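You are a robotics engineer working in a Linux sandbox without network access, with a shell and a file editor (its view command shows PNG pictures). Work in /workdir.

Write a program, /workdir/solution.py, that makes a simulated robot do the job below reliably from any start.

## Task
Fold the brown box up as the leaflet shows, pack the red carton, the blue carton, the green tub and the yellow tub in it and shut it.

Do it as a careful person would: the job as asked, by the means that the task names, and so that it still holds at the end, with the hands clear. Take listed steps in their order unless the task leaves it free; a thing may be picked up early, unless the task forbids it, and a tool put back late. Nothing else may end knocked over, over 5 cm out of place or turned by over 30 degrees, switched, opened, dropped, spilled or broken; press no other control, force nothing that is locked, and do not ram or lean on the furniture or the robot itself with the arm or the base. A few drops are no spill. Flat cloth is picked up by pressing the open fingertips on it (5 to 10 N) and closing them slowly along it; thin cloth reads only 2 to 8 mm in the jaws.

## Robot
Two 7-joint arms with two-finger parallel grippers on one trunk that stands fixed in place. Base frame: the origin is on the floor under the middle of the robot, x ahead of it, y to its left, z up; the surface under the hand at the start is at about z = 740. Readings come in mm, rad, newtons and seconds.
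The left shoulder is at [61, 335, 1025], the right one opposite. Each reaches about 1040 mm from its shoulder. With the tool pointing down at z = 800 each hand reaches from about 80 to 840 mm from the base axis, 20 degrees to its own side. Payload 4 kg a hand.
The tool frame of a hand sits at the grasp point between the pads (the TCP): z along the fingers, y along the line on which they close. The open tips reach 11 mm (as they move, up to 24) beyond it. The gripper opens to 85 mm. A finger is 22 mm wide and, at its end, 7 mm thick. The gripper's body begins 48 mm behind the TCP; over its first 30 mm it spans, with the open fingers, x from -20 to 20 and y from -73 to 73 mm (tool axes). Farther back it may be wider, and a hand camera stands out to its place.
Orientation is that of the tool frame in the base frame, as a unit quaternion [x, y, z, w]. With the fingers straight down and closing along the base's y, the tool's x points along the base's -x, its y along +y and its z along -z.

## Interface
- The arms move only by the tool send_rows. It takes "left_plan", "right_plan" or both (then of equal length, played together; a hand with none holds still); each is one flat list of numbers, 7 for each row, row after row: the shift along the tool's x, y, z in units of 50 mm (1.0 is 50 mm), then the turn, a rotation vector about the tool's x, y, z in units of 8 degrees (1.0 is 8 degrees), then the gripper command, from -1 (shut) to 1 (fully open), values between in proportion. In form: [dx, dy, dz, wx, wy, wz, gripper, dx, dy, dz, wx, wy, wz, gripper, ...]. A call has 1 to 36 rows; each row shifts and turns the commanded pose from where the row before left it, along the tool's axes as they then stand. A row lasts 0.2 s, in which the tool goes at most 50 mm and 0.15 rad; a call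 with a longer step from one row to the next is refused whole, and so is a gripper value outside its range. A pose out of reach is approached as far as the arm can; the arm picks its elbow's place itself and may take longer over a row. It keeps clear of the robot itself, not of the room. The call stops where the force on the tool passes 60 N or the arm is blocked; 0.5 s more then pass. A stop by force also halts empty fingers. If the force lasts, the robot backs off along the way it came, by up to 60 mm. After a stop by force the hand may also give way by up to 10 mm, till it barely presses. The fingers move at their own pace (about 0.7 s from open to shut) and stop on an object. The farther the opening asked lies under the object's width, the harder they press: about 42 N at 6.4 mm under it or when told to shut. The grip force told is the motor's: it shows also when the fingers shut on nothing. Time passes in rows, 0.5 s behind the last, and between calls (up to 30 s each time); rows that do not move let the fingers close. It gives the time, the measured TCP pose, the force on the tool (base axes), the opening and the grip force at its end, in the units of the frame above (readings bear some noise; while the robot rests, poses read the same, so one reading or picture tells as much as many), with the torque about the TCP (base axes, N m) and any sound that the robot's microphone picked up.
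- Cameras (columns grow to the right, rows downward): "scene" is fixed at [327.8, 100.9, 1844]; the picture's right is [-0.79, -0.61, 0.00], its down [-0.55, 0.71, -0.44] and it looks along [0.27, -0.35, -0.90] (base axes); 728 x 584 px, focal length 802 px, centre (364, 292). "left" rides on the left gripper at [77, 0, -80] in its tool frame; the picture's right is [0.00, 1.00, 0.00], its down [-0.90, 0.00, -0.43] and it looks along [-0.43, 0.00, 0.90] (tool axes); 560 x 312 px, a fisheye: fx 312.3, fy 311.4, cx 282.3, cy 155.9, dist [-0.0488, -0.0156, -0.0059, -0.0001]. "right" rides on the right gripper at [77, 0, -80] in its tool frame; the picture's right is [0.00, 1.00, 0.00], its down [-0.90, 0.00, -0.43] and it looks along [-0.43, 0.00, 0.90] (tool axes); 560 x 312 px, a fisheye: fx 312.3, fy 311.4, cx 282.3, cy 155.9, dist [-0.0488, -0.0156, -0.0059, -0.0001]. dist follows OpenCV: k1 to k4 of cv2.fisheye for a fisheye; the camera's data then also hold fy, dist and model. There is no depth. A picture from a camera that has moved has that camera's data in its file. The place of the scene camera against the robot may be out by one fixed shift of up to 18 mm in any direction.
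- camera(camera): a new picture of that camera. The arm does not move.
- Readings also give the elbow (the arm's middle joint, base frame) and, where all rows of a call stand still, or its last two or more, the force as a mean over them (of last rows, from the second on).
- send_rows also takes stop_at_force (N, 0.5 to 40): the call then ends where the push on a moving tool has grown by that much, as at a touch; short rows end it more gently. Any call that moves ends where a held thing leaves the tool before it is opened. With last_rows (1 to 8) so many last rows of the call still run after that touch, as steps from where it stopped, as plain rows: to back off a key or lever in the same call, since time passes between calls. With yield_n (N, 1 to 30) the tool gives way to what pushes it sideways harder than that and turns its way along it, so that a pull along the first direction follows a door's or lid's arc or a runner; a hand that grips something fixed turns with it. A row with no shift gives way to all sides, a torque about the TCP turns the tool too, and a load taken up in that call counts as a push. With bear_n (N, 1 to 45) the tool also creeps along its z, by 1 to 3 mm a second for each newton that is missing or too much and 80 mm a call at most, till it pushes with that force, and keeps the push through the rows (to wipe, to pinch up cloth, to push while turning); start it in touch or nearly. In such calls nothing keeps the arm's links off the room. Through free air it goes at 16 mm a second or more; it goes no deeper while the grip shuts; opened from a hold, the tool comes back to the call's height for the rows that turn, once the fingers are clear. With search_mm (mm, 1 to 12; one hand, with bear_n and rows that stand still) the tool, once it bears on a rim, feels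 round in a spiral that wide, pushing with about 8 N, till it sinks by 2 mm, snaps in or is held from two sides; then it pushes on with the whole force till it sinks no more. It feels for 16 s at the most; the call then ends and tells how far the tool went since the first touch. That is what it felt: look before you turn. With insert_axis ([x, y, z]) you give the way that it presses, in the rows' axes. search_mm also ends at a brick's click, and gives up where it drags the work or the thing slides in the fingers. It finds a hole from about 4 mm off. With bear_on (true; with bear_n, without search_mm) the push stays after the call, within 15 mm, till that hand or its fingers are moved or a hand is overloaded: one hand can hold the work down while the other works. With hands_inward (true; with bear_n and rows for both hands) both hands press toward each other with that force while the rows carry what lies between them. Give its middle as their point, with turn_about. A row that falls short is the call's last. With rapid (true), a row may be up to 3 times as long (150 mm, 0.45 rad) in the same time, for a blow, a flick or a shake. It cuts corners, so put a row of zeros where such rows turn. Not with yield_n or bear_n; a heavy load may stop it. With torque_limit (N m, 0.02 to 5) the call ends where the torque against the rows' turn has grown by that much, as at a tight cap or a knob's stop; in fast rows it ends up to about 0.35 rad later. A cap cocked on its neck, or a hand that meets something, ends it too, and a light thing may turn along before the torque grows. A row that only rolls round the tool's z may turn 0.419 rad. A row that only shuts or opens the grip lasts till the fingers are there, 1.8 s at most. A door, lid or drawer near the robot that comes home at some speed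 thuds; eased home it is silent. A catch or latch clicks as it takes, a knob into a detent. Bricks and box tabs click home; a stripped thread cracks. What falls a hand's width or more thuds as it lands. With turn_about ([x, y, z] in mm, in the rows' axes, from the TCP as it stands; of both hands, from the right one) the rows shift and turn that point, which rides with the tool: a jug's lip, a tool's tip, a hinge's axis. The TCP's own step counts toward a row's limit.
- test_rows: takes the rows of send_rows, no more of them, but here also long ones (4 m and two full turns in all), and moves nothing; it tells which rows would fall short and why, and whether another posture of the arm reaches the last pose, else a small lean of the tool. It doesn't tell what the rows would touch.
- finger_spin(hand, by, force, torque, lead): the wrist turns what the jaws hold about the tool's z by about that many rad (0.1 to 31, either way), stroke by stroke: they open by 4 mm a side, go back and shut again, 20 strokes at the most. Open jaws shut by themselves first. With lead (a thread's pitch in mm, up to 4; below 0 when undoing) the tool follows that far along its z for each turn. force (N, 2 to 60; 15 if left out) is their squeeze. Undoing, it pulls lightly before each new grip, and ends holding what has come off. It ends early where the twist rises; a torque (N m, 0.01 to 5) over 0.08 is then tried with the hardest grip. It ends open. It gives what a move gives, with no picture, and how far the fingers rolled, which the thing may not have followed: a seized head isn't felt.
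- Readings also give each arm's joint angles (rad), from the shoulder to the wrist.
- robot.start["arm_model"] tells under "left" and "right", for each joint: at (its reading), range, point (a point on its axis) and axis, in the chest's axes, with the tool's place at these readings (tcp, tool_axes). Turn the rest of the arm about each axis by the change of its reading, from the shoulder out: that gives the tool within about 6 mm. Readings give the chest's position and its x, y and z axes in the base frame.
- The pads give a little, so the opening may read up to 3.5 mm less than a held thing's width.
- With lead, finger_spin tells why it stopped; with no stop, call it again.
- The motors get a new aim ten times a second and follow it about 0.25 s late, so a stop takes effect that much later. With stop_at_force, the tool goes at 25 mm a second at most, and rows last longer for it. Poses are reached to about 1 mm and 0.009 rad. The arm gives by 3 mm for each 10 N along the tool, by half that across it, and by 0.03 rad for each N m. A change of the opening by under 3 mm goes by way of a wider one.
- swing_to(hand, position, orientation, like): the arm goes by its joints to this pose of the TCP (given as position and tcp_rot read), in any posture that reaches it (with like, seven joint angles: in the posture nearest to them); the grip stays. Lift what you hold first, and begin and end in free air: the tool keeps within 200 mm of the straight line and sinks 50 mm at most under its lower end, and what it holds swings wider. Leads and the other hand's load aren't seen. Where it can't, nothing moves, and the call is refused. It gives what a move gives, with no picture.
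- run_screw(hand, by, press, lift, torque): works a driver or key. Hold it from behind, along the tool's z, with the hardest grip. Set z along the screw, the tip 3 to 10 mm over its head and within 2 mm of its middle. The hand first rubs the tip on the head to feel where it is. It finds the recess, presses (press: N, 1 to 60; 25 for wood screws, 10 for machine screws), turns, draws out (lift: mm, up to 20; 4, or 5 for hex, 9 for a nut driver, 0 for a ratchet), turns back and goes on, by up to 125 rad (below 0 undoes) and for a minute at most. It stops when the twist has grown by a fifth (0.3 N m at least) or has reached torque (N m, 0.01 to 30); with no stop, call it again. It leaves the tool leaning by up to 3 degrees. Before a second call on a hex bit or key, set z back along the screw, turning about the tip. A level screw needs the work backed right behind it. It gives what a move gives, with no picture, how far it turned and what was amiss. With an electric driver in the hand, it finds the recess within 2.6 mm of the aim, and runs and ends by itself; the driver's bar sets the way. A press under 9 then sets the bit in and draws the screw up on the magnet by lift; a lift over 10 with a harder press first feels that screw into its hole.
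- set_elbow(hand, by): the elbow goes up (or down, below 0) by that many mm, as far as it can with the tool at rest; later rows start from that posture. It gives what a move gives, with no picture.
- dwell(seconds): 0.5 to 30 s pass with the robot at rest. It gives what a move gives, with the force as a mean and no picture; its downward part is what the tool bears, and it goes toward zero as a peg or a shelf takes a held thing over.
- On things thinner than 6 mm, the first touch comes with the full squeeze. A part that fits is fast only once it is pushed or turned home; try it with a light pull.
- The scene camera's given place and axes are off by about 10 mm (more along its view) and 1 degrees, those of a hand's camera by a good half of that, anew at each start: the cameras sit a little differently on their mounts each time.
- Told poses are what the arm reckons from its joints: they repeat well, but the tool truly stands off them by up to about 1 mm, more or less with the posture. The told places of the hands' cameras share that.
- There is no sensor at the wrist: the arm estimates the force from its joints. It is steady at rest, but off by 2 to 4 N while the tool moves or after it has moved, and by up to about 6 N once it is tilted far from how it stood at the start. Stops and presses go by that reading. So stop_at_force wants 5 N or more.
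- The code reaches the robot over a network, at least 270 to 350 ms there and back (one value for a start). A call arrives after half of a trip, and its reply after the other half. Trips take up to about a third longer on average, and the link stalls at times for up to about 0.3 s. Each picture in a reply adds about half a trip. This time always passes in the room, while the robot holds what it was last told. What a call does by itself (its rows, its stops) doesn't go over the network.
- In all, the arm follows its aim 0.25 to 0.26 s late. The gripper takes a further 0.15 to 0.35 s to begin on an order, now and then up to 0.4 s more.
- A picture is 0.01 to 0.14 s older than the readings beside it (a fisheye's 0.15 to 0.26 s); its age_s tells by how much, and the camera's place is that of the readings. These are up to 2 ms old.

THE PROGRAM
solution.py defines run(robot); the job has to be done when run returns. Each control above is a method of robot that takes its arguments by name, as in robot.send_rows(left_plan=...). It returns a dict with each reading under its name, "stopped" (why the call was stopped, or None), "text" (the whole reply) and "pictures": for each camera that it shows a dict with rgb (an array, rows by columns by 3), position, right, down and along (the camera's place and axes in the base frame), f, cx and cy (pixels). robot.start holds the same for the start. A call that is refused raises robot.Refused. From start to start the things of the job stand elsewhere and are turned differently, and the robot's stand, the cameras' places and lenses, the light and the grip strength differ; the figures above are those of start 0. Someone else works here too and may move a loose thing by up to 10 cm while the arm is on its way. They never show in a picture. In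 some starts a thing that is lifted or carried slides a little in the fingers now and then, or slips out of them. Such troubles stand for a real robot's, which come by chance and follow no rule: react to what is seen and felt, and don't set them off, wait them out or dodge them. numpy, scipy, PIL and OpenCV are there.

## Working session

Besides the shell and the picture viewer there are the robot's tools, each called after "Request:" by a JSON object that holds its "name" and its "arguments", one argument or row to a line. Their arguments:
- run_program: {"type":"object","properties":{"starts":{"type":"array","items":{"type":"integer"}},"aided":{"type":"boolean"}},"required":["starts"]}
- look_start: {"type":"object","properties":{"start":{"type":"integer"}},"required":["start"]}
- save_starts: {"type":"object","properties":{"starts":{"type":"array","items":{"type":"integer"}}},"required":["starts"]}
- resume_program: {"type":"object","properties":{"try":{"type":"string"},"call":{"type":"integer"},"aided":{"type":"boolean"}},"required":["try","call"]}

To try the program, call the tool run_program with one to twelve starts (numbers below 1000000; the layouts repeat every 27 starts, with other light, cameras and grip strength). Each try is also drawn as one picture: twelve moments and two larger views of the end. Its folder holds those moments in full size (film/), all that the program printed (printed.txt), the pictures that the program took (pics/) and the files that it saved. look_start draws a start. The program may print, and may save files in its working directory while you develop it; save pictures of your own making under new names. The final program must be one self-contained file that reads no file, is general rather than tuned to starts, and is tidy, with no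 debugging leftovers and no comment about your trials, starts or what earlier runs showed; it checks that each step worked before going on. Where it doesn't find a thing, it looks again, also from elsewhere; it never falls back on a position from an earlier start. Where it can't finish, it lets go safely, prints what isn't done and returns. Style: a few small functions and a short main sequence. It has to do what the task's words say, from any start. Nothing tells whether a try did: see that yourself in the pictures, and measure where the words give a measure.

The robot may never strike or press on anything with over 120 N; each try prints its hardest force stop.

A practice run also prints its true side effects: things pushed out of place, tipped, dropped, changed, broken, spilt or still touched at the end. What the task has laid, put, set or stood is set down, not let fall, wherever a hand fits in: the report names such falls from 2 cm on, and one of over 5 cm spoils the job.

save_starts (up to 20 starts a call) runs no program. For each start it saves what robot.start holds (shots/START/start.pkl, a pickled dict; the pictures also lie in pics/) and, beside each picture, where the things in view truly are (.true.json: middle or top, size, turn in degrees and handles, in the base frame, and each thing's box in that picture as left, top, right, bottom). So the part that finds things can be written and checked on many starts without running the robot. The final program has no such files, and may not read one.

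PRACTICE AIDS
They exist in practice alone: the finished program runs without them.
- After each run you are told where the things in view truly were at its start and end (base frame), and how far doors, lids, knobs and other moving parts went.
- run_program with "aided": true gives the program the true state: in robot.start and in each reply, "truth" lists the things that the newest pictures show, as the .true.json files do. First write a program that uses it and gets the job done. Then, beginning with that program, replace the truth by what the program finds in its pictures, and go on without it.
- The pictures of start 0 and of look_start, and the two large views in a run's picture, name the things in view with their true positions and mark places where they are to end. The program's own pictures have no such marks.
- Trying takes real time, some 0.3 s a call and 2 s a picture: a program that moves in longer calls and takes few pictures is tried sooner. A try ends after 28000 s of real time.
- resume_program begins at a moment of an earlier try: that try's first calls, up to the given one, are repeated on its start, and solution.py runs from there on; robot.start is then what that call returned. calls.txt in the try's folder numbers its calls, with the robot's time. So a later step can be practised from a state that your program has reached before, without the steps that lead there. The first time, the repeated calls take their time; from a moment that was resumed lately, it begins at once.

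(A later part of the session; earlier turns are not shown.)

```bash
cd /workdir && sed -n 421,900p src/p3.py
```

```text
    box = job.box

    def at(angle, width, step, out=0, far=0):
        way = 100 + 0.42 * angle * min(1, angle / 80)
        flap = vec(0, cos(way), sin(way))
        fold = vec(30, 81.5 + far, 1.5) + (198 - min(angle, 2)) * vec(0, cos(angle), sin(angle))
        rotation = axes(box.way(*(-flap * cos(15) - X * sin(15))), box.way(1, 0, 0))
        return Stop(box.at(*(fold + (32 + out) * flap)), rotation, width, step)

    if box["back"] < 20:
        job.arms.travel("right", at(0, 68, 46, 70, 13))
        job.arms.move({"right": [at(0, 68, 14, 0, 13)] + [at(0, width, 6) for width in [68, 40, 40] + [14] * 6 + [0, 0]]})
        if not 0.5 < job.arms.opening("right") < 7:
            raise Snag("the flap is not in the fingers")
        job.arms.move({"right": [at(a, 0, 20) for a in [10, 20, 30, 45, 60, 75, 85] + [93] * 20 + [80, 65, 52, 44]]
                                + [at(44, 60, 20)] * 2 + [at(44, 60, 20, 70)]})
        job.box = box.but({"back": 35, "lid": 5, "flap": 55})
    let_go(job)
    survey(job, "back", "lid")
    if job.box["back"] + job.box["lid"] < 25:
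        raise Snag("the lid does not stay up")


# ---------------------------------------------------------------- packing

def is_packed(job, view, name):
    item = spot_item(view, name, job.edge, TABLE + 3)
    if not item:
        return False
    job.items[name] = item
    reach = np.abs(job.box.local(item_points(name, item.centre, item.yaw)) - vec(0, 4, 0)).max(0)
    return item.miss < 5 and reach[0] < 86 and reach[1] < 72


def look_into_box(job):
    view = job.look("right", job.box.at(10, 0, 30), 360)
    measure(job, view)
    return view


def pack(job, name):
    if is_packed(job, look_into_box(job), name):
        return
    item = close_look(job, name)
    if grip_on(job, item, False).lack:
        item = move_aside(job, item)
    box, (u, v) = job.box, SLOTS[name]
    over = [box.at(165, v, 41), box.at(150, v, 54), box.at(u, v, 54)]
    carry(job, item, pick_up(job, item, False), box.at(u, v, 3), box.way(*(X if "carton" in name else Y)),
          over[2 * (box.local(item.centre)[0] < 100):])
    if not is_packed(job, look_into_box(job), name):
        raise Snag(f"the {name} does not lie in its place")


# ---------------------------------------------------------------- shutting

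def lid_point(slope, r):
    """The v and w of the lid's outer face, r from its hinge, when it has swung up and over by slope degrees."""
    back = np.interp(slope, [0, 40, 77, 108], [0, 35, 67, 90])
    return vec(81.5 + 45 * cos(back) + r * cos(slope) + 1.5 * sin(slope),
               1.5 + 45 * sin(back) + r * sin(slope) - 1.5 * cos(slope))


def jaws(box, v, w, tilt, step, width=64):
    """The open right hand across the lid's front fold; v and w are those of its rear fingertip."""
    rotation = axes(box.way(-sin(14), cos(14) * sin(tilt), -cos(14) * cos(tilt)), box.way(1, 0, 0))
    return fingertip(box.at(14, v, w + 2.5) - 32 * rotation[:, 1] * np.sign(rotation[:, 1] @ box.way(0, 1, 0)),
                     rotation, width, step)


def backstop(box, end, u, v, w, step=46):
    """The shut left hand with its flat side toward the box; end is -1 in front of the box and 1 behind it."""
    lean = 22 if end < 0 else 0
    rotation = axes(box.way(sin(28), cos(28) * sin(lean), -cos(28) * cos(lean)), box.way(0, end, 0))
    return fingertip(box.at(u, v, w) + 11 * rotation[:, 0], rotation, 0, step)


def lower_lid(job):
    """Draws the lid over with the right hand's rear finger while the left keeps the box from sliding forward."""
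    arms, box = job.arms, job.box
    arms.swing("left", backstop(box, -1, -150, -110, 170))
    arms.move({"left": [backstop(box, -1, -30, -115, 70), backstop(box, -1, -18, -97, 24, 25),
                        backstop(box, -1, -18, -84, 24, 4)]})
    slope = box["back"] + box["lid"]
    rotation, shift = box.frames()["lid"]
    _, v, w = box.local(rotation @ vec(0, 279.5, 0) + shift)
    arms.travel("right", jaws(box, v + 16, w + 60, 8, 46))
    way = [jaws(box, v + 16, w - 16, 8, 15)]
    for angle in np.linspace(slope + 6, 162, 14):
        v, w = lid_point(angle, 153) - (0, 18) if angle < 90 else lid_point(angle, np.interp(angle, [90, 162], [135, 131]))
        way.append(jaws(box, v, w, np.interp(angle, [70, 130], [8, 0]), 12))
    arms.move({"right": way})


def tuck_flap(job):
    """With the left hand behind the box, the right hand's front finger folds the flap in as the lid goes down."""
    arms, box = job.arms, job.box
    arms.move({"left": [backstop(box, -1, -18, -100, 24, 6), backstop(box, -1, -90, -125, 40, 30),
                        backstop(box, -1, -230, -110, 130)]})
    arms.travel("left", backstop(box, 1, -230, 100, 130))
    arms.move({"left": [backstop(box, 1, -40, 125, 70), backstop(box, 1, 12, 102, 28, 25), backstop(box, 1, 12, 84, 28, 4)]})
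    ways = {"left": [], "right": []}
    for slope, ahead, tilt, squeeze in ((162, 28, 0, 0), (161, 18, 2, 3), (160, 8, 5, 7), (160, 0, 8, 10), (160, 0, 8, 10),
                                        (164, 0, 8, 10), (168, 0, 7, 9), (172, 0, 4, 4), (177, 5, 0, 0)):
        v = lid_point(slope, 153)[0] - 1.5 - ahead + 64
        w = lid_point(slope, (81.5 - v) / -cos(slope))[1]
        ways["right"].append(jaws(box, v + squeeze, w, tilt, 3))
        ways["left"].append(backstop(box, 1, 12, 83 - squeeze, 28, 3))
    arms.move(ways, loaded=True)
    arms.move({"right": [jaws(box, v - 3, w, 0, 3, 72)] * 2 + [jaws(box, v - 3, w + 15, 0, 5, 72), jaws(box, v, 130, 0, 30, 72)],
               "left": [backstop(box, 1, 12, 90, 28, 4)] * 2 + [backstop(box, 1, 12, 102, 35, 8), backstop(box, 1, -60, 120, 130)]},
              loaded=True)


def shut(job):
    survey(job, "back", "lid")
    if job.box["back"] + job.box["lid"] < 160:
        lower_lid(job)
        tuck_flap(job)
        job.box = job.box.but({"back": 88, "lid": 88, "flap": 88})
    rest(job, "left")
    measure(job, job.look("right", job.box.at(0, 0, 45), 300), "lid", reach=24)
    if job.box["lid"] < 76:
        raise Snag("the lid sprang open")
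    press_down(job, "right", 0, -50, 44)


# ---------------------------------------------------------------- the job

def fold_pack_and_shut(job):
    stand_back(job)
    attempt(job, take_stock)
    for name in SLOTS:
        if name not in job.items or in_the_way(job, job.items[name]):
            attempt(job, put_aside, name)
    attempt(job, place_blank)
    attempt(job, calibrate, "left")
    for step, *arguments in ((fold_side, "left"), (fold_side, "right"), (fold_ears, "right"), (fold_ears, "left"),
                             (raise_front,), (lock_front,), (fold_wing, "right"), (fold_flap,), (fold_wing, "left"),
                             (raise_back,), *((pack, name) for name in SLOTS), (shut,)):
        attempt(job, step, *arguments)


def run(robot):
    job = Job(robot)
    try:
        fold_pack_and_shut(job)
        print("The box is folded, packed and shut.")
    except Snag as snag:
        print(f"Not finished: {snag}; the steps after it are not done.")
    stand_back(job)
```

```bash
cd /workdir && cat dev/build.py && cat dev/wrap.py && cat dev/log.sh && cat dev/sheet.py && cat dev/rp.py && cat dev/ed.py && ls runs | tail -20
```

```text
"""build.py [final] | [RUN STEP] [until=STEP] [extra=FILE]"""
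import sys,glob,base64,pickle
src=''.join(open(f'/workdir/src/p{i}.py').read() for i in (1,2,3))
args=[a for a in sys.argv[1:] if '=' not in a]; opt=dict(a.split('=') for a in sys.argv[1:] if '=' in a)
if args!=['final']:
    state=''
    if args:
        run=glob.glob(f'/workdir/runs/{args[0]}*')[0]; f=glob.glob(f'{run}/**/state_{args[1]}.pkl',recursive=True)[0]; raw=open(f,'rb').read(); state=base64.b64encode(raw).decode()
        print('resume',run.split('/')[-1],'call',pickle.loads(raw)['n'])
    src+=open('/workdir/dev/wrap.py').read()+f'_STATE={state!r}\n'
    if 'until' in opt: src+=f'_D["until"]={opt["until"].replace("+"," ")!r}\n'
    if 'watch' in opt: src+=f'_D["watch"]={opt["watch"].split(",")!r}\n'
    if 'cams' in opt: src+=f'_D["cams"]={opt["cams"].split(",")!r}\n'
    if 'tries' in opt: src+=f'_D["tries"]={opt["tries"]}\n'
    if 'loud' in opt: src+='_D["loud"]=1\n'
    if 'extra' in opt: src+=open('/workdir/dev/'+opt['extra']).read()
compile(src,'s','exec'); open('/workdir/solution.py','w').write(src)


# ================= development wrapper
import sys as _sys, pickle as _pk, base64 as _b64, time as _time
np.set_printoptions(precision=1, suppress=True, linewidth=200)
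_D = {"n": 0, "T": {}, "skip": None, "job": None}
_NAMES = {"front wall": "front", "wall top": "top", "inner wall": "inner", "back wall": "back", "lid flap": "flap", "left lid wing": "left wing", "right lid wing": "right wing"}
import builtins as _bi
def print(*a):
    t = " ".join(map(str, a))
    with open("log.txt", "a") as f: f.write(t + "\n")
    if t[:1] not in "# =": _bi.print(t[:150])
_eb0 = flute_bend
def flute_bend(v, b, n, *a):
    r = _eb0(v, b, n, *a); print("   flute", n, r, _D["T"].get(n, {}).get("now")); return r
def _sh(n): return "".join(w[0] for w in n.split()) if " " in n else n
def _where():
    f, st = _sys._getframe(2), []
    while f:
        if f.f_globals is globals() and not f.f_code.co_name.startswith(("_", "<")) and f.f_code.co_name not in ("call", "move", "run", "attempt", "fold_pack_and_shut"): st.append(f.f_code.co_name)
        f = f.f_back
    return ">".join(st[::-1])
_call0 = Arms.call
def _call(self, control, **a):
    r = _call0(self, control, **a); _D["n"] += 1
    if control == "camera":
        _D["T"] = {_NAMES.get(t["name"].replace("brown box ", ""), t["name"].replace("brown box ", "")): t for t in r.get("truth") or []}
        print(f"#{_D['n']} pic {a['camera']} {_where()}")
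        return r
    extra = " ".join(l for l in r["text"].split("\n") if not l.startswith(("time_s", "left_", "right_", "chest", "truth", "right joints", "left joints")))
    extra = extra.replace("the force on the tool changed by as much as was asked; the commanded pose now lies on the row's line, as far along as the tool got", "touch")[:200]
    msg = ""
    for h in SIDE:
        F = self.force(h)
        if np.linalg.norm(F) > 6: msg += f" F{h[0]}{np.round(F).astype(int)}"
        if h + "_plan" in a and self.aim[h].position is not None and "bear_n" not in a and "stop_at_force" not in a and len(a[h + "_plan"]) < 252:
            e = self.here(h).position - self.aim[h].position
            if np.linalg.norm(e) > 3: msg += f" e{h[0]}{np.round(e).astype(int)}"
    if extra.strip() or msg or control == "swing_to" or _D.get("loud"):
        print(f"#{_D['n']} t={r['time_s']} {_where()}{msg} {extra}" + (f" {r[a['hand'] + '_joint angles']}" if control == "swing_to" else ""))
    if _where().split(">")[-1] in _D.get("watch", ()):
        for cam in _D.get("cams", ("scene",)):
            t = self.robot.camera(camera=cam); _D["n"] += 1
            T = {_NAMES.get(x["name"].replace("brown box ", ""), x["name"].replace("brown box ", "")): x for x in t.get("truth") or []}
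            print(f"   watch#{_D['n']}", *(f"{_sh(n)}={x['now']:.0f}" for n, x in T.items() if "now" in x and "ear" not in n and n not in ("top", "inner")), [T["brown box"][k] for k in ("centre", "yaw", "tilt")] if "brown box" in T else "")
    return r
Arms.call = _call
def _report(job, tag=""):
    T, b = _D["T"], job.box
    if b is None: return
    msg = f"   {tag} box {b['x']:.1f},{b['y']:.1f},{b['yaw']:.1f}"
    if "brown box" in T:
        t = T["brown box"]; msg += f" err {b['x'] - t['centre'][0]:.1f},{b['y'] - t['centre'][1]:.1f},{wrap(b['yaw'] - t['yaw']):.1f}" + (f" TILT {t['tilt']}" if t["tilt"] else "")
    for n in PANELS:
        tr = T.get(n, {}).get("now")
        if abs(b[n]) > 1 or abs(tr or 0) > 1.5: msg += f" {_sh(n)}={b[n]:.0f}" + ("" if tr is None else f"/{tr:.0f}")
    print(msg)
_fit0 = fit_box
def fit_box(*a, **k):
    box, share = _fit0(*a, **k); _report(type("J", (), {"box": box}), f"fit {share:.2f}")
    for c in k.get("cameras", ()): print("   mount", np.round(c.mount, 2).tolist(), np.round(c.tint, 2).tolist())
    return box, share
_spot0 = spot_item
def spot_item(view, name, *a):
    it = _spot0(view, name, *a); t = _D["T"].get(name)
    if it and "note_items" not in _where(): print(f"   {name} {it.centre[:2]} yaw {it.yaw:.0f} miss {it.miss:.1f}" + (f" err {it.centre[:2] - t['centre'][:2]} {(it.yaw - t['yaw'] + 90) % 180 - 90:.0f} tilt {t['tilt']}" if t else ""))
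    return it
_att0 = attempt
def attempt(job, step, *arguments, **k):
    key = " ".join((step.__name__,) + arguments)
    if _D["skip"]:
        if key != _D["skip"]: return
        _D["skip"] = None
    if key == _D.get("until"): raise SystemExit
    st = {k: v for k, v in vars(job).items() if k not in ("arms", "cameras", "box", "items")}
    st.update(box=job.box and dict(job.box.state), items={k: tuple(v) for k, v in job.items.items()}, cameras={h: vars(c) for h, c in job.cameras.items()}, widths={h: job.arms.aim[h].width for h in SIDE}, key=key, n=_D["n"])
    _pk.dump(st, open(f"state_{key.replace(' ', '_')}.pkl", "wb"))
    print(f"=== {key} from call {_D['n']} t={job.arms.reading['time_s']} cpu={_time.process_time():.0f}")
    return _att0(job, step, *arguments, tries=_D.get("tries", 2))
_sb0 = stand_back
def stand_back(job):
    if not _D["skip"]: _sb0(job)
_Job0 = Job
def Job(robot):
    job = _Job0(robot)
    if _STATE:
        st = _pk.loads(_b64.b64decode(_STATE)); _D["skip"], _D["n"] = st.pop("key"), st.pop("n")
        for h, c in st.pop("cameras").items(): vars(job.cameras[h]).update(c)
        for h, w in st.pop("widths").items(): job.arms.aim[h] = job.arms.here(h)._replace(width=w)
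        b = st.pop("box"); job.box = b and Box(**b); job.items = {k: Item(*v) for k, v in st.pop("items").items()}; vars(job).update(st)
    _D["job"] = job
    return job
_run0 = run
def run(robot):
    try: _run0(robot)
    except SystemExit: pass
    print("end t=", _D["job"].arms.reading["time_s"], "calls", _D["n"])
#!/bin/bash
# log.sh RUN_start FROM [TO]
f=$(find /workdir/runs/$1 -name log.txt)
awk -v a="$2" -v b="$3" '$0 ~ "^=== "a {p=1} b!="" && $0 ~ "^=== "b {p=0} p' $f | grep -v "^#[0-9]* pic\|>bear\|>hold stopped" | grep -v "travel F[lr]\[[^]]*\] *$\|swing" | cut -c1-${W:-210}
"""sheet.py RUN_start call[:RUN] ... ; call = number of a camera call, or f<k> film frame"""
import sys,cv2,glob,numpy as np
def picfile(run,call):
    calls=[l.split() for l in open(f'{run}/calls.txt')]; cams=[int(c[0]) for c in calls if c[-1]=='camera']
    fs=[f for f in sorted(glob.glob(run+'/pics/*.png')) if not f.split('/')[-1].startswith('000')]
    cams=cams[len(cams)-len(fs):]; call=min(cams,key=lambda c:abs(c-call)); return fs[cams.index(call)],call
if __name__=='__main__':
  ims=[]; run=None
  for a in sys.argv[1:]:
    if '_' in a: run=f'/workdir/runs/{a}'; continue
    if a[0]=='f': f=sorted(glob.glob(run+'/film/*'))[int(a[1:])]; lab=f.split('/')[-1]
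    else: f,c=picfile(run,int(a)); lab=f'{run.split("/")[-1]} #{c}'
    im=cv2.imread(f); g=min(2.5,110/max(im.mean(),1)); im=np.clip(im*max(g,1),0,255).astype(np.uint8)
    if im.shape[0]>400: im=cv2.resize(im,(560,449),interpolation=cv2.INTER_AREA)
    cv2.putText(im,lab,(5,18),0,0.6,(0,255,255),1); ims.append(im)
  n=3 if len(ims)>4 else 2
  rows=[]
  for i in range(0,len(ims),n):
    r=ims[i:i+n]; H=max(x.shape[0] for x in r)
    r=[np.pad(x,((0,H-x.shape[0]),(0,0),(0,0))) for x in r]; r+=[np.zeros_like(r[0])]*(n-len(r)); rows.append(np.hstack(r))
  cv2.imwrite('/workdir/v/a.png',np.vstack(rows))
"""helpers to replay pictures of a run with the logged state"""
import sys,re,pickle,glob; sys.path.insert(0,'/workdir/src')
from p1 import *
from geo import loadpic
from sheet import picfile
from t4 import draw
np.set_printoptions(precision=2,suppress=True,linewidth=200)
SH={(''.join(w[0] for w in n.split()) if ' ' in n else n):n for n in PANELS}
def load(run,call):
    d=f'/workdir/runs/{run}'; f,call=picfile(d,call); c=loadpic(f); p={k:(np.array(v) if isinstance(v,list) else v) for k,v in c.items()}
    st=max((pickle.load(open(x,'rb')) for x in glob.glob(d+'/state_*.pkl')),key=lambda s:s['n']); cam=Camera(); vars(cam).update(st['cameras'][f[:-4].split('_')[-1]])
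    L=open(d+'/log.txt').read().split('\n'); i=[k for k,l in enumerate(L) if l.startswith(f'#{call} pic')][0]; l=[x for x in L[i:] if x.startswith('   fit')][0]
    x,y,yaw=map(float,l.split()[3].split(',')); est={SH[a]:float(b) for a,b,t in re.findall(r'(\w+)=(-?\d+)(?:/(-?\d+))?',l)}; tr={SH[a]:float(t) for a,b,t in re.findall(r'(\w+)=(-?\d+)(?:/(-?\d+))?',l) if t}
    return View(cam,p),Box(x,y,yaw,**est),tr
def calls(run,pat): return [int(l.split()[0][1:]) for l in open(f'/workdir/runs/{run}/log.txt') if ' pic ' in l and pat in l]
def sub(f,a,b,n=1):
    s=open(f).read(); assert s.count(a)>=1,('missing',a[:60]); assert n==0 or s.count(a)==n,('count',s.count(a),a[:60]); open(f,'w').write(s.replace(a,b))
def fn(f,name,text):
    """replaces a top-level def (up to the next top-level statement)"""
    import re
    s=open(f).read(); a=s.index(f'\ndef {name}(')+1; m=re.search(r'\n\n\n(?=\S)',s[a:]); b=a+m.start()+1 if m else len(s)
    open(f,'w').write(s[:a]+text.strip('\n')+'\n'+s[b:] if text else s[:a]+s[b+2:])
P1,P2,P3=[f'/workdir/src/p{i}.py' for i in (1,2,3)]
047_start0
048_start0
049_start0
050_start0
051_start0
052_start0
053_start0
053_start1
053_start13
054_start0
054_start1
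054_start13
054_start20
054_start24
054_start7
055_start0
055_start1
055_start20
055_start21
055_start7
```

View /workdir/start0/pics/000_scene.png

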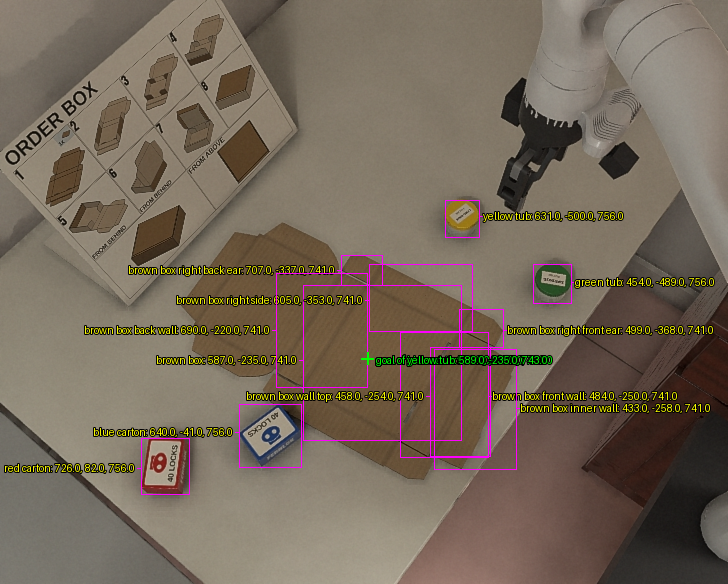

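```bash
cd /workdir && python3 dev/build.py watch=lower_lid,tuck_flap,raise_back
```

```text
(no output)
```

Request:
{"name": "run_program", "arguments": {
  "starts": [0,1,7,20,21],
  "aided": true
}}

```text
start 0: the program ran to its end; ended at 806 s after 324 calls; force stops 0; side effects: none; picture: runs/056_start0/film.png
truly, at the start (base frame, mm): brown box middle [587.0, -235.0, 741.0], turned -82.0 degrees; red carton middle [726.0, 82.0, 756.0], turned -54.0 degrees; brown box inside top [589.0, -235.0, 743.0], turned -82.0 degrees; blue carton middle [640.0, -41.0, 756.0], turned 77.0 degrees; green tub middle [454.0, -489.0, 756.0], turned 27.0 degrees; yellow tub middle [631.0, -500.0, 756.0], turned 78.0 degrees; brown box right front ear middle [499.0, -368.0, 741.0], turned to -0.0 degrees (shut 90.0, open 0.0); brown box right side middle [605.0, -353.0, 741.0], turned to 0.0 degrees (shut 90.0, open 0.0); pivot pin middle [707.0, 462.0, 749.0], turned -90.0 degrees; brown box front wall middle [484.0, -250.0, 741.0], turned to -0.0 degrees (shut 90.0, open 0.0); brown box wall top middle [458.0, -254.0, 741.0], turned to -0.0 degrees (shut 90.0, open 0.0); brown box inner wall middle [433.0, -258.0, 741.0], turned to 0.0 degrees (shut 90.0, open 0.0); ball knob middle [715.0, 392.0, 754.0], turned -90.0 degrees; brown box right back ear middle [707.0, -337.0, 741.0], turned to 0.0 degrees (shut 90.0, open 0.0); red lever middle [775.0, 517.0, 756.0], turned -93.0 degrees; brown box back wall middle [690.0, -220.0, 741.0], turned to -0.0 degrees (shut 90.0, open 0.0)
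truly, at the end (base frame, mm): brown box middle [504.0, -161.0, 741.0], turned -88.0 degrees; brown box inside top [506.0, -161.0, 743.0], turned -88.0 degrees; blue carton middle [539.0, -199.0, 759.0], turned 92.0 degrees; brown box right lid wing middle [511.0, -249.0, 772.0], turned to 100.3 degrees (shut 90.0, open 0.0); brown box right side middle [507.0, -257.0, 764.0], turned to 90.5 degrees (shut 90.0, open 0.0); brown box right back ear middle [585.0, -229.0, 764.0], turned to 89.4 degrees (shut 90.0, open 0.0); brown box left side middle [501.0, -64.0, 764.0], turned to 90.5 degrees (shut 90.0, open 0.0); brown box left lid wing middle [505.0, -72.0, 772.0], turned to 100.4 degrees (shut 90.0, open 0.0); brown box lid middle [511.0, -160.0, 789.0], turned to 91.1 degrees (shut 90.0, open 0.0); brown box wall top middle [425.0, -163.0, 786.0], turned to 93.2 degrees (shut 90.0, open 0.0); brown box lid flap middle [434.0, -163.0, 773.0], turned to 88.0 degrees (shut 90.0, open 0.0); brown box left back ear middle [580.0, -87.0, 764.0], turned to 89.4 degrees (shut 90.0, open 0.0); brown box inner wall middle [429.0, -163.0, 764.0], turned to 85.9 degrees (shut 90.0, open 0.0); brown box front wall middle [422.0, -163.0, 764.0], turned to 89.4 degrees (shut 90.0, open 0.0); brown box back wall middle [587.0, -158.0, 764.0], turned to 87.1 degrees (shut 90.0, open 0.0)
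truly, parts that move: brown box right front ear turns from 90 (shut) to 0 (open) degrees: -0 at the start, -78.9 to 153 on the way, 89.6 at the end; brown box right side turns from 90 (shut) to 0 (open) degrees: 0 at the start, 0 to 161.4 on the way, 90.5 at the end; brown box front wall turns from 90 (shut) to 0 (open) degrees: -0 at the start, -0 to 90.6 on the way, 89.4 at the end; brown box wall top turns from 90 (shut) to 0 (open) degrees: -0 at the start, -0 to 98.2 on the way, 93.2 at the end; brown box inner wall turns from 90 (shut) to 0 (open) degrees: 0 at the start, 0 to 108.4 on the way, 85.9 at the end; brown box right back ear turns from 90 (shut) to 0 (open) degrees: 0 at the start, -78.9 to 157 on the way, 89.4 at the end; brown box back wall turns from 90 (shut) to 0 (open) degrees: -0 at the start, -0.2 to 90.6 on the way, 87.1 at the end; brown box left side turns from 90 (shut) to 0 (open) degrees: 0 at the start, 0 to 161.3 on the way, 90.5 at the end
shut : the lid sprang open
shut : the lid sprang open
Not finished: shut  failed 2 times; the steps after it are not done.
end t= 806.0 calls 324

start 1: the program ran to its end; ended at 551 s after 214 calls; force stops 0; side effects: none; picture: runs/056_start1/film.png
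truly, at the start (base frame, mm): brown box middle [641.0, -179.0, 741.0], turned 122.0 degrees; red carton middle [507.0, 16.0, 756.0], turned 166.0 degrees; brown box inside top [640.0, -180.0, 743.0], turned 122.0 degrees; blue carton middle [426.0, -79.0, 756.0], turned 149.0 degrees; green tub middle [395.0, -467.0, 756.0], turned -100.0 degrees; yellow tub middle [584.0, -537.0, 756.0], turned -159.0 degrees; brown box right side middle [579.0, -78.0, 741.0], turned to 0.0 degrees (shut 90.0, open 0.0); brown box right back ear middle [491.0, -132.0, 741.0], turned to 0.0 degrees (shut 90.0, open 0.0); brown box right front ear middle [670.0, -22.0, 741.0], turned to -0.0 degrees (shut 90.0, open 0.0); brown box left lid wing middle [524.0, -380.0, 741.0], turned to 0.0 degrees (shut 90.0, open 0.0); brown box back wall middle [553.0, -234.0, 741.0], turned to -0.0 degrees (shut 90.0, open 0.0); brown box front wall middle [730.0, -124.0, 741.0], turned to -0.0 degrees (shut 90.0, open 0.0); brown box right lid wing middle [409.0, -195.0, 741.0], turned to 0.0 degrees (shut 90.0, open 0.0); brown box lid flap middle [388.0, -336.0, 741.0], turned to 0.0 degrees (shut 90.0, open 0.0); brown box wall top middle [752.0, -110.0, 741.0], turned to -0.0 degrees (shut 90.0, open 0.0); brown box inner wall middle [774.0, -97.0, 741.0], turned to 0.0 degrees (shut 90.0, open 0.0)
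truly, at the end (base frame, mm): brown box middle [446.0, -154.0, 742.0], turned -86.0 degrees; red carton middle [463.0, -561.0, 756.0], turned 151.0 degrees; brown box inside top [447.0, -154.0, 743.0], turned -86.0 degrees; blue carton middle [521.0, -661.0, 756.0], turned 145.0 degrees; green tub middle [701.0, -500.0, 756.0], turned -69.0 degrees; yellow tub middle [584.0, -537.0, 756.0], turned -159.0 degrees; brown box right side middle [452.0, -250.0, 764.0], turned to 90.4 degrees (shut 90.0, open 0.0); ball knob middle [665.0, 392.0, 754.0], turned -90.0 degrees; brown box right back ear middle [530.0, -220.0, 764.0], turned to 85.3 degrees (shut 90.0, open 0.0); pivot pin middle [657.0, 462.0, 749.0], turned -90.0 degrees; brown box right front ear middle [369.0, -227.0, 764.0], turned to 83.0 degrees (shut 90.0, open 0.0); brown box left side middle [439.0, -58.0, 764.0], turned to 90.7 degrees (shut 90.0, open 0.0); brown box left back ear middle [521.0, -78.0, 764.0], turned to 85.1 degrees (shut 90.0, open 0.0); brown box right lid wing middle [658.0, -250.0, 742.0], turned to 0.1 degrees (shut 90.0, open 0.0); brown box left lid wing middle [644.0, -32.0, 742.0], turned to 0.1 degrees (shut 90.0, open 0.0); brown box left front ear middle [360.0, -92.0, 764.0], turned to 83.9 degrees (shut 90.0, open 0.0)
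truly, parts that move: brown box right side turns from 90 (shut) to 0 (open) degrees: 0 at the start, -0.2 to 161.7 on the way, 90.4 at the end; brown box right back ear turns from 90 (shut) to 0 (open) degrees: 0 at the start, -78.9 to 154.3 on the way, 85.3 at the end; brown box right front ear turns from 90 (shut) to 0 (open) degrees: -0 at the start, -78.9 to 149.4 on the way, 83 at the end; brown box left lid wing turns from 90 (shut) to 0 (open) degrees: 0 at the start, 0 to 0.1 on the way, 0.1 at the end; brown box back wall turns from 90 (shut) to 0 (open) degrees: -0 at the start, -0 to 0.4 on the way, -0 at the end; brown box front wall turns from 90 (shut) to 0 (open) degrees: -0 at the start, -0.1 to 90.6 on the way, 16.1 at the end; brown box right lid wing turns from 90 (shut) to 0 (open) degrees: 0 at the start, 0 to 0.1 on the way, 0.1 at the end; brown box lid flap turns from 90 (shut) to 0 (open) degrees: 0 at the start, 0 to 0.2 on the way, 0.2 at the end
lock_front : the front wall sprang open
lock_front : the front wall sprang open
Not finished: lock_front  failed 2 times; the steps after it are not done.
end t= 550.5 calls 214

start 7: the program ran to its end; ended at 436 s after 173 calls; force stops 0; side effects: none; picture: runs/056_start7/film.png
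truly, at the start (base frame, mm): brown box middle [475.0, -253.0, 741.0], turned -70.0 degrees; red carton middle [609.0, 52.0, 756.0], turned -59.0 degrees; brown box inside top [476.0, -252.0, 743.0], turned -70.0 degrees; blue carton middle [408.0, 12.0, 756.0], turned 131.0 degrees; green tub middle [485.0, -487.0, 756.0], turned -94.0 degrees; yellow tub middle [708.0, -405.0, 756.0], turned 173.0 degrees; brown box right side middle [514.0, -365.0, 741.0], turned to 0.0 degrees (shut 90.0, open 0.0); brown box right front ear middle [414.0, -401.0, 741.0], turned to -0.0 degrees (shut 90.0, open 0.0); brown box right back ear middle [612.0, -330.0, 741.0], turned to 0.0 degrees (shut 90.0, open 0.0); brown box left side middle [435.0, -140.0, 741.0], turned to 0.0 degrees (shut 90.0, open 0.0); brown box left front ear middle [334.0, -176.0, 741.0], turned to -0.0 degrees (shut 90.0, open 0.0); brown box left back ear middle [532.0, -106.0, 741.0], turned to 0.0 degrees (shut 90.0, open 0.0); brown box front wall middle [376.0, -288.0, 741.0], turned to -0.0 degrees (shut 90.0, open 0.0); brown box wall top middle [352.0, -296.0, 741.0], turned to -0.0 degrees (shut 90.0, open 0.0); brown box inner wall middle [328.0, -305.0, 741.0], turned to 0.0 degrees (shut 90.0, open 0.0); brown box back wall middle [573.0, -218.0, 741.0], turned to -0.0 degrees (shut 90.0, open 0.0)
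truly, at the end (base frame, mm): brown box middle [443.0, -161.0, 742.0], turned -80.0 degrees; red carton middle [599.0, -440.0, 756.0], turned -101.0 degrees; brown box inside top [445.0, -161.0, 743.0], turned -80.0 degrees; blue carton middle [460.0, -600.0, 756.0], turned 57.0 degrees; green tub middle [485.0, -487.0, 756.0], turned -94.0 degrees; yellow tub middle [708.0, -405.0, 756.0], turned 173.0 degrees; brown box right side middle [460.0, -257.0, 764.0], turned to 88.9 degrees (shut 90.0, open 0.0); brown box right front ear middle [375.0, -243.0, 765.0], turned to 83.5 degrees (shut 90.0, open 0.0); brown box right back ear middle [535.0, -217.0, 764.0], turned to 85.0 degrees (shut 90.0, open 0.0); brown box left side middle [426.0, -66.0, 764.0], turned to 90.5 degrees (shut 90.0, open 0.0); brown box left lid wing middle [626.0, -17.0, 742.0], turned to 0.0 degrees (shut 90.0, open 0.0); brown box left back ear middle [509.0, -77.0, 764.0], turned to 86.1 degrees (shut 90.0, open 0.0); brown box inner wall middle [331.0, -181.0, 777.0], turned to 45.3 degrees (shut 90.0, open 0.0); brown box right lid wing middle [665.0, -232.0, 742.0], turned to 0.1 degrees (shut 90.0, open 0.0); red lever middle [675.0, 517.0, 756.0], turned -93.0 degrees; brown box wall top middle [319.0, -184.0, 756.0], turned to 65.7 degrees (shut 90.0, open 0.0)
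truly, parts that move: brown box right side turns from 90 (shut) to 0 (open) degrees: 0 at the start, 0 to 161.7 on the way, 88.9 at the end; brown box right front ear turns from 90 (shut) to 0 (open) degrees: -0 at the start, -78.9 to 150.4 on the way, 83.5 at the end; brown box right back ear turns from 90 (shut) to 0 (open) degrees: 0 at the start, -78.8 to 153.9 on the way, 85 at the end; brown box left side turns from 90 (shut) to 0 (open) degrees: 0 at the start, 0 to 161.4 on the way, 90.5 at the end; brown box left front ear turns from 90 (shut) to 0 (open) degrees: -0 at the start, -78.9 to 151.1 on the way, 83.4 at the end; brown box left back ear turns from 90 (shut) to 0 (open) degrees: 0 at the start, -78.9 to 156 on the way, 86.1 at the end; brown box front wall turns from 90 (shut) to 0 (open) degrees: -0 at the start, -0.1 to 90.6 on the way, 14.1 at the end; brown box wall top turns from 90 (shut) to 0 (open) degrees: -0 at the start, -0 to 116.5 on the way, 65.7 at the end
lock_front : the front wall sprang open
lock_front : stopped in row 7 (right hand): the held thing left the tool; the commanded pose is now the measured one
Not finished: lock_front  failed 2 times; the steps after it are not done.
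end t= 436.2 calls 173

start 20: the program ran to its end; ended at 852 s after 333 calls; force stops 0; side effects: none; picture: runs/056_start20/film.png
truly, at the start (base frame, mm): brown box middle [595.0, -339.0, 741.0], turned 22.0 degrees; red carton middle [360.0, -88.0, 756.0], turned 77.0 degrees; brown box inside top [594.0, -337.0, 743.0], turned 22.0 degrees; blue carton middle [450.0, 30.0, 756.0], turned -13.0 degrees; green tub middle [413.0, -490.0, 756.0], turned -164.0 degrees; yellow tub middle [556.0, -616.0, 756.0], turned -27.0 degrees; brown box left front ear middle [523.0, -482.0, 741.0], turned to -0.0 degrees (shut 90.0, open 0.0); brown box inner wall middle [652.0, -484.0, 741.0], turned to 0.0 degrees (shut 90.0, open 0.0); brown box wall top middle [643.0, -460.0, 741.0], turned to -0.0 degrees (shut 90.0, open 0.0); brown box front wall middle [633.0, -436.0, 741.0], turned to -0.0 degrees (shut 90.0, open 0.0); brown box left side middle [484.0, -382.0, 741.0], turned to 0.0 degrees (shut 90.0, open 0.0); brown box lid flap middle [486.0, -62.0, 741.0], turned to 0.0 degrees (shut 90.0, open 0.0); brown box left lid wing middle [418.0, -187.0, 741.0], turned to 0.0 degrees (shut 90.0, open 0.0); brown box lid middle [521.0, -150.0, 741.0], turned to 0.0 degrees (shut 90.0, open 0.0); brown box left back ear middle [446.0, -286.0, 741.0], turned to 0.0 degrees (shut 90.0, open 0.0); brown box right front ear middle [745.0, -394.0, 741.0], turned to -0.0 degrees (shut 90.0, open 0.0)
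truly, at the end (base frame, mm): brown box middle [454.0, -153.0, 741.0], turned -89.0 degrees; red carton middle [485.0, -111.0, 759.0], turned -89.0 degrees; brown box inside top [456.0, -153.0, 743.0], turned -89.0 degrees; blue carton middle [487.0, -192.0, 759.0], turned -90.0 degrees; green tub middle [426.0, -109.0, 759.0], turned -102.0 degrees; yellow tub middle [427.0, -195.0, 759.0], turned 20.0 degrees; brown box right lid wing middle [555.0, -240.0, 855.0], turned to 100.6 degrees (shut 90.0, open 0.0); ball knob middle [615.0, 342.0, 754.0], turned -90.0 degrees; brown box left lid wing middle [553.0, -63.0, 855.0], turned to 100.6 degrees (shut 90.0, open 0.0); brown box right side middle [455.0, -249.0, 764.0], turned to 90.1 degrees (shut 90.0, open 0.0); brown box lid flap middle [561.0, -152.0, 939.0], turned to 52.3 degrees (shut 90.0, open 0.0); brown box right back ear middle [535.0, -223.0, 764.0], turned to 86.7 degrees (shut 90.0, open 0.0); brown box left side middle [453.0, -56.0, 764.0], turned to 90.5 degrees (shut 90.0, open 0.0); brown box lid middle [571.0, -151.0, 851.0], turned to 39.3 degrees (shut 90.0, open 0.0); red lever middle [675.0, 467.0, 756.0], turned -93.0 degrees; brown box left back ear middle [533.0, -81.0, 764.0], turned to 87.1 degrees (shut 90.0, open 0.0)
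truly, parts that move: brown box left front ear turns from 90 (shut) to 0 (open) degrees: -0 at the start, -78.9 to 149.3 on the way, 89.6 at the end; brown box inner wall turns from 90 (shut) to 0 (open) degrees: 0 at the start, 0 to 107.5 on the way, 87 at the end; brown box wall top turns from 90 (shut) to 0 (open) degrees: -0 at the start, -0 to 98.2 on the way, 92.1 at the end; brown box front wall turns from 90 (shut) to 0 (open) degrees: -0 at the start, -0.1 to 90.6 on the way, 89.4 at the end; brown box left side turns from 90 (shut) to 0 (open) degrees: 0 at the start, 0 to 161.5 on the way, 90.5 at the end; brown box lid flap turns from 90 (shut) to 0 (open) degrees: 0 at the start, 0 to 99.7 on the way, 52.3 at the end; brown box left lid wing turns from 90 (shut) to 0 (open) degrees: 0 at the start, 0 to 172 on the way, 100.6 at the end; brown box lid turns from 90 (shut) to 0 (open) degrees: 0 at the start, -0.3 to 71.4 on the way, 39.3 at the end
shut : a pose was out of reach
shut : a pose was out of reach
Not finished: shut  failed 2 times; the steps after it are not done.
end t= 851.9 calls 333

start 21: the program ran to its end; ended at 850 s after 335 calls; force stops 0; side effects: none; picture: runs/056_start21/film.png
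truly, at the start (base frame, mm): brown box middle [613.0, -316.0, 741.0], turned 103.0 degrees; red carton middle [502.0, -106.0, 756.0], turned -129.0 degrees; brown box inside top [611.0, -317.0, 743.0], turned 103.0 degrees; blue carton middle [649.0, -25.0, 756.0], turned 81.0 degrees; green tub middle [474.0, -560.0, 756.0], turned 35.0 degrees; yellow tub middle [674.0, -612.0, 756.0], turned 178.0 degrees; brown box left lid wing middle [436.0, -468.0, 741.0], turned to 0.0 degrees (shut 90.0, open 0.0); brown box left back ear middle [538.0, -455.0, 741.0], turned to 0.0 degrees (shut 90.0, open 0.0); brown box lid middle [415.0, -361.0, 741.0], turned to 0.0 degrees (shut 90.0, open 0.0); brown box lid flap middle [322.0, -382.0, 741.0], turned to -0.0 degrees (shut 90.0, open 0.0); brown box back wall middle [511.0, -339.0, 741.0], turned to -0.0 degrees (shut 90.0, open 0.0); brown box right back ear middle [486.0, -223.0, 741.0], turned to 0.0 degrees (shut 90.0, open 0.0); brown box left side middle [639.0, -433.0, 741.0], turned to 0.0 degrees (shut 90.0, open 0.0); brown box right side middle [587.0, -200.0, 741.0], turned to 0.0 degrees (shut 90.0, open 0.0); brown box right lid wing middle [388.0, -255.0, 741.0], turned to 0.0 degrees (shut 90.0, open 0.0); brown box right front ear middle [691.0, -177.0, 741.0], turned to -0.0 degrees (shut 90.0, open 0.0)
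truly, at the end (base frame, mm): brown box middle [457.0, -152.0, 741.0], turned -92.0 degrees; red carton middle [490.0, -113.0, 759.0], turned 88.0 degrees; brown box inside top [459.0, -152.0, 743.0], turned -92.0 degrees; blue carton middle [488.0, -194.0, 759.0], turned 88.0 degrees; green tub middle [429.0, -109.0, 759.0], turned 79.0 degrees; yellow tub middle [426.0, -195.0, 759.0], turned -139.0 degrees; brown box right lid wing middle [552.0, -245.0, 855.0], turned to 100.6 degrees (shut 90.0, open 0.0); brown box left lid wing middle [559.0, -68.0, 855.0], turned to 100.6 degrees (shut 90.0, open 0.0); brown box right side middle [453.0, -249.0, 764.0], turned to 90.1 degrees (shut 90.0, open 0.0); brown box lid flap middle [562.0, -157.0, 940.0], turned to 52.6 degrees (shut 90.0, open 0.0); brown box right back ear middle [533.0, -227.0, 764.0], turned to 86.7 degrees (shut 90.0, open 0.0); brown box left side middle [461.0, -56.0, 764.0], turned to 90.5 degrees (shut 90.0, open 0.0); brown box lid middle [572.0, -157.0, 852.0], turned to 39.0 degrees (shut 90.0, open 0.0); brown box left back ear middle [539.0, -85.0, 764.0], turned to 87.4 degrees (shut 90.0, open 0.0); brown box wall top middle [378.0, -149.0, 787.0], turned to 89.1 degrees (shut 90.0, open 0.0); brown box back wall middle [554.0, -156.0, 758.0], turned to 48.2 degrees (shut 90.0, open 0.0)
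truly, parts that move: brown box left lid wing turns from 90 (shut) to 0 (open) degrees: 0 at the start, 0 to 172 on the way, 100.6 at the end; brown box left back ear turns from 90 (shut) to 0 (open) degrees: 0 at the start, -78.8 to 157.3 on the way, 87.4 at the end; brown box lid turns from 90 (shut) to 0 (open) degrees: 0 at the start, -0.4 to 71 on the way, 39 at the end; brown box lid flap turns from 90 (shut) to 0 (open) degrees: -0 at the start, -0 to 99.2 on the way, 52.6 at the end; brown box back wall turns from 90 (shut) to 0 (open) degrees: -0 at the start, -0.2 to 90.5 on the way, 48.2 at the end; brown box right back ear turns from 90 (shut) to 0 (open) degrees: 0 at the start, -78.8 to 152.5 on the way, 86.7 at the end; brown box left side turns from 90 (shut) to 0 (open) degrees: 0 at the start, 0 to 161.4 on the way, 90.5 at the end; brown box right side turns from 90 (shut) to 0 (open) degrees: 0 at the start, -0.2 to 161.7 on the way, 90.1 at the end
raise_front : a pose was out of reach
shut : a pose was out of reach
shut : the box was not found
Not finished: shut  failed 2 times; the steps after it are not done.
end t= 849.5 calls 335
```

```bash
cd /workdir && dev/log.sh 056_start0 raise_back | cut -c1-230
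```

```text
=== raise_back from call 193 t=502.5 cpu=5
#194 t=505.3 raise_back>hold>let_go>lift_off er[ -6   1 -28] 
   fit 1.00 box 520.7,-162.4,-87.7 err 0.7,-0.4,0.3 front=90/89 top=90/93 inner=90/86 flap=49 ls=90/91 lfe=84/90 lbe=84/88 lw=99 rs=90/91 rfe=87/90 rbe=87/87 rw=102
#204 t=530.1 raise_back Fl[-2  2 30] Fr[-3  0  5] er[-1 -1  3] 
   watch#205 flap=99 front=89 ls=91 lid=-0 rw=101 rs=91 back=0 [[520.0, -162.0, 741.0], -88.0, 0]
#206 t=538.6 raise_back Fl[-2  2 30] 
   watch#207 flap=39 front=89 ls=91 lid=39 rw=101 back=62 rs=91 [[521.0, -161.0, 741.0], -87.0, 0]
#208 t=544.4 raise_back Fl[-1  2 29] er[ 0 -1 -3] 
   watch#209 front=89 ls=91 flap=53 back=25 rs=91 rw=101 [[521.0, -161.0, 741.0], -87.0, 0]
#210 t=547.9 raise_back>let_go>lift_off el[ -3   3 -22] 
   fit 1.00 box 520.1,-161.9,-87.5 err 0.1,-0.9,-0.5 front=90 top=90/93 inner=90 back=26/25 lid=15/17 flap=55/52 ls=90/91 lfe=84 lbe=84/88 lw=99/101 rs=90/91 rfe=87 rbe=87/87 rw=102/101
=== pack red carton from call 214 t=554.4 cpu=5
   fit 0.99 box 520.2,-162.1,-87.5 err 0.2,-1.1,-0.5 front=90/89 top=90/93 inner=90/86 back=26 lid=15/17 flap=55/52 ls=90/91 lfe=84 lbe=84 lw=99/101 rs=90/91 rfe=87 rbe=87/87 rw=102/101
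   red carton [ 534.9 -582.9] yaw 62 miss 1.5 err [-0.1 -0.9] -1 tilt 0
#224 t=577.3 pack>carry stopped in row 11 (right hand): touch
   fit 1.00 box 520.2,-162.4,-87.5 err 0.2,-1.4,-0.5 front=90/89 top=90/93 inner=90/86 back=26 lid=15/17 flap=55/52 ls=90/91 lfe=84 lbe=84 lw=99/101 rs=90/91 rfe=87 rbe=87/87 rw=102/101
   red carton [ 552.5 -116.4] yaw 94 miss 2.3 err [1.5 2.6] 2 tilt 0
=== pack blue carton from call 227 t=582.5 cpu=5
   fit 1.00 box 520.1,-162.3,-87.5 err 0.1,-1.3,-0.5 front=90/89 top=90/93 inner=90/86 back=26 lid=15/17 flap=55/52 ls=90/91 lfe=84 lbe=84 lw=99/101 rs=90/91 rfe=87 rbe=87/87 rw=102/101
   blue carton [ 652.8 -621. ] yaw 64 miss 1.4 err [-0.2 -1. ] -0 tilt 0
   fit 0.99 box 520.3,-162.4,-87.5 err 0.3,-1.4,-0.5 front=90/89 top=90/93 inner=90/86 back=26 lid=15/17 flap=55/52 ls=90/91 lfe=84 lbe=84 lw=99/101 rs=90/91 rfe=87 rbe=87/87 rw=102/101
   blue carton [ 555.  -199.8] yaw 93 miss 0.9 err [ 1.  -0.8] -0 tilt 0
=== pack green tub from call 240 t=609.8 cpu=6
   fit 1.00 box 520.3,-162.3,-87.5 err 0.3,-1.3,-0.5 front=90/89 top=90/93 inner=90/86 back=26 lid=15/17 flap=55/52 ls=90/91 lfe=84 lbe=84 lw=99/101 rs=90/91 rfe=87 rbe=87/87 rw=102/101
   green tub [ 454.1 -490. ] yaw 1 miss 0.8 err [ 0.1 -1. ] -26 tilt 0
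   fit 0.99 box 520.3,-162.2,-87.5 err 0.3,-1.2,-0.5 front=90/89 top=90/93 inner=90/86 back=26 lid=15/17 flap=55/52 ls=90/91 lfe=84 lbe=84 lw=99/101 rs=90/91 rfe=87 rbe=87/87 rw=102/101
   green tub [ 490.4 -119.4] yaw -6 miss 0.3 err [0.4 0.6] -81 tilt 0
=== pack yellow tub from call 253 t=635.2 cpu=6
   fit 0.99 box 520.5,-162.5,-87.5 err 0.5,-1.5,-0.5 front=90/89 top=90/93 inner=90/86 back=26 lid=15/17 flap=55/52 ls=90/91 lfe=84 lbe=84 lw=99/101 rs=90/91 rfe=87 rbe=87/87 rw=102/101
   yellow tub [ 631.4 -500.9] yaw -1 miss 1.1 err [ 0.4 -0.9] -79 tilt 0
   fit 0.99 box 520.1,-162.3,-87.4 err 0.1,-1.3,-0.4 front=90/89 top=90/93 inner=90/86 back=26 lid=15/17 flap=55/52 ls=90/91 lfe=84 lbe=84 lw=99/101 rs=90/91 rfe=87 rbe=87/87 rw=102/101
   yellow tub [ 494.7 -207.7] yaw 46 miss 2.0 err [ 0.7 -1.7] -64 tilt 0
=== shut from call 266 t=660.0 cpu=6
   fit 0.99 box 520.6,-161.8,-87.4 err 0.6,-0.8,-0.4 front=90 top=90/93 inner=90 back=25/25 lid=15/17 flap=55/52 ls=90/91 lfe=84 lbe=84/88 lw=99/101 rs=90/91 rfe=87 rbe=87/87 rw=102/101
   watch#271 front=89 ls=91 rs=91 back=25 flap=52 rw=101 [[520.0, -161.0, 741.0], -87.0, 0]
   watch#274 flap=52 front=89 lid=39 rw=101 ls=91 lw=101 rs=91 back=90 [[520.0, -161.0, 741.0], -87.0, 0]
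   watch#276 flap=42 front=89 lid=71 rw=101 lw=101 ls=91 rs=91 back=90 [[522.0, -162.0, 741.0], -90.0, 0]
   watch#278 flap=42 front=89 lid=71 rw=101 rs=91 lw=101 ls=91 back=90 [[522.0, -162.0, 741.0], -90.0, 0]
   watch#281 back=90 flap=42 front=89 lid=71 rw=101 lw=101 [[522.0, -162.0, 741.0], -90.0, 0]
#282 t=714.0 shut>tuck_flap Fr[ 5  2 10] er[7 0 8] 
   watch#283 back=91 flap=107 lid=78 front=89 rw=100 rs=90 [[519.0, -160.0, 741.0], -87.0, 0]
   watch#285 lid=89 flap=89 front=89 rw=100 rs=90 back=87 lw=101 [[516.0, -161.0, 741.0], -88.0, 0]
   fit 0.98 box 516.1,-162.8,-88.2 err 0.1,-1.8,-0.2 front=90/89 top=90/93 inner=90/86 back=88/87 lid=24/89 flap=88/89 ls=90/90 lfe=84 lbe=84/89 lw=99/101 rs=90/90 rfe=87 rbe=87/89 rw=102/100
shut : the lid sprang open
   fit 0.95 box 516.9,-161.2,-88.1 err 0.9,-0.2,-0.1 front=90/89 top=90/93 inner=90/86 back=88/87 lid=24/89 flap=88/89 ls=90/90 lfe=84 lbe=84/89 lw=99/101 rs=90/90 rfe=87 rbe=87/89 rw=102/100
   fit 1.00 box 516.0,-161.6,-88.1 err -0.0,-0.6,-0.1 front=90/89 top=90/93 inner=90/86 back=87/87 lid=13/89 flap=88/89 ls=90/90 lfe=84 lbe=84/89 lw=99/101 rs=90/90 rfe=87 rbe=87/89 rw=102/100
   watch#302 front=89 flap=89 lid=89 lw=101 ls=90 rw=100 rs=90 back=87 [[516.0, -161.0, 741.0], -88.0, 0]
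   watch#305 front=89 flap=89 lid=89 lw=101 ls=90 rw=100 rs=90 back=87 [[516.0, -161.0, 741.0], -88.0, 0]
   watch#307 flap=89 front=89 lid=89 rw=100 rs=90 lw=101 ls=90 back=87 [[516.0, -161.0, 741.0], -88.0, 0]
   watch#310 back=87 flap=89 front=89 lid=89 rw=100 lw=101 rs=90 ls=90 [[516.0, -161.0, 741.0], -88.0, 0]
   watch#312 back=87 lid=91 flap=88 front=89 rw=100 rs=90 lw=100 ls=90 [[504.0, -161.0, 741.0], -88.0, 0]
   watch#314 lid=91 flap=88 front=89 rw=100 rs=90 back=87 lw=100 ls=90 [[504.0, -161.0, 741.0], -88.0, 0]
   fit 0.99 box 504.3,-162.7,-88.3 err 0.3,-1.7,-0.3 front=90/89 top=90/93 inner=90/86 back=88/87 lid=14/91 flap=88/88 ls=90/90 lfe=84 lbe=84/89 lw=99/100 rs=90/90 rfe=87 rbe=87/89 rw=102/100
shut : the lid sprang open
Not finished: shut  failed 2 times; the steps after it are not done.
end t= 806.0 calls 324
```

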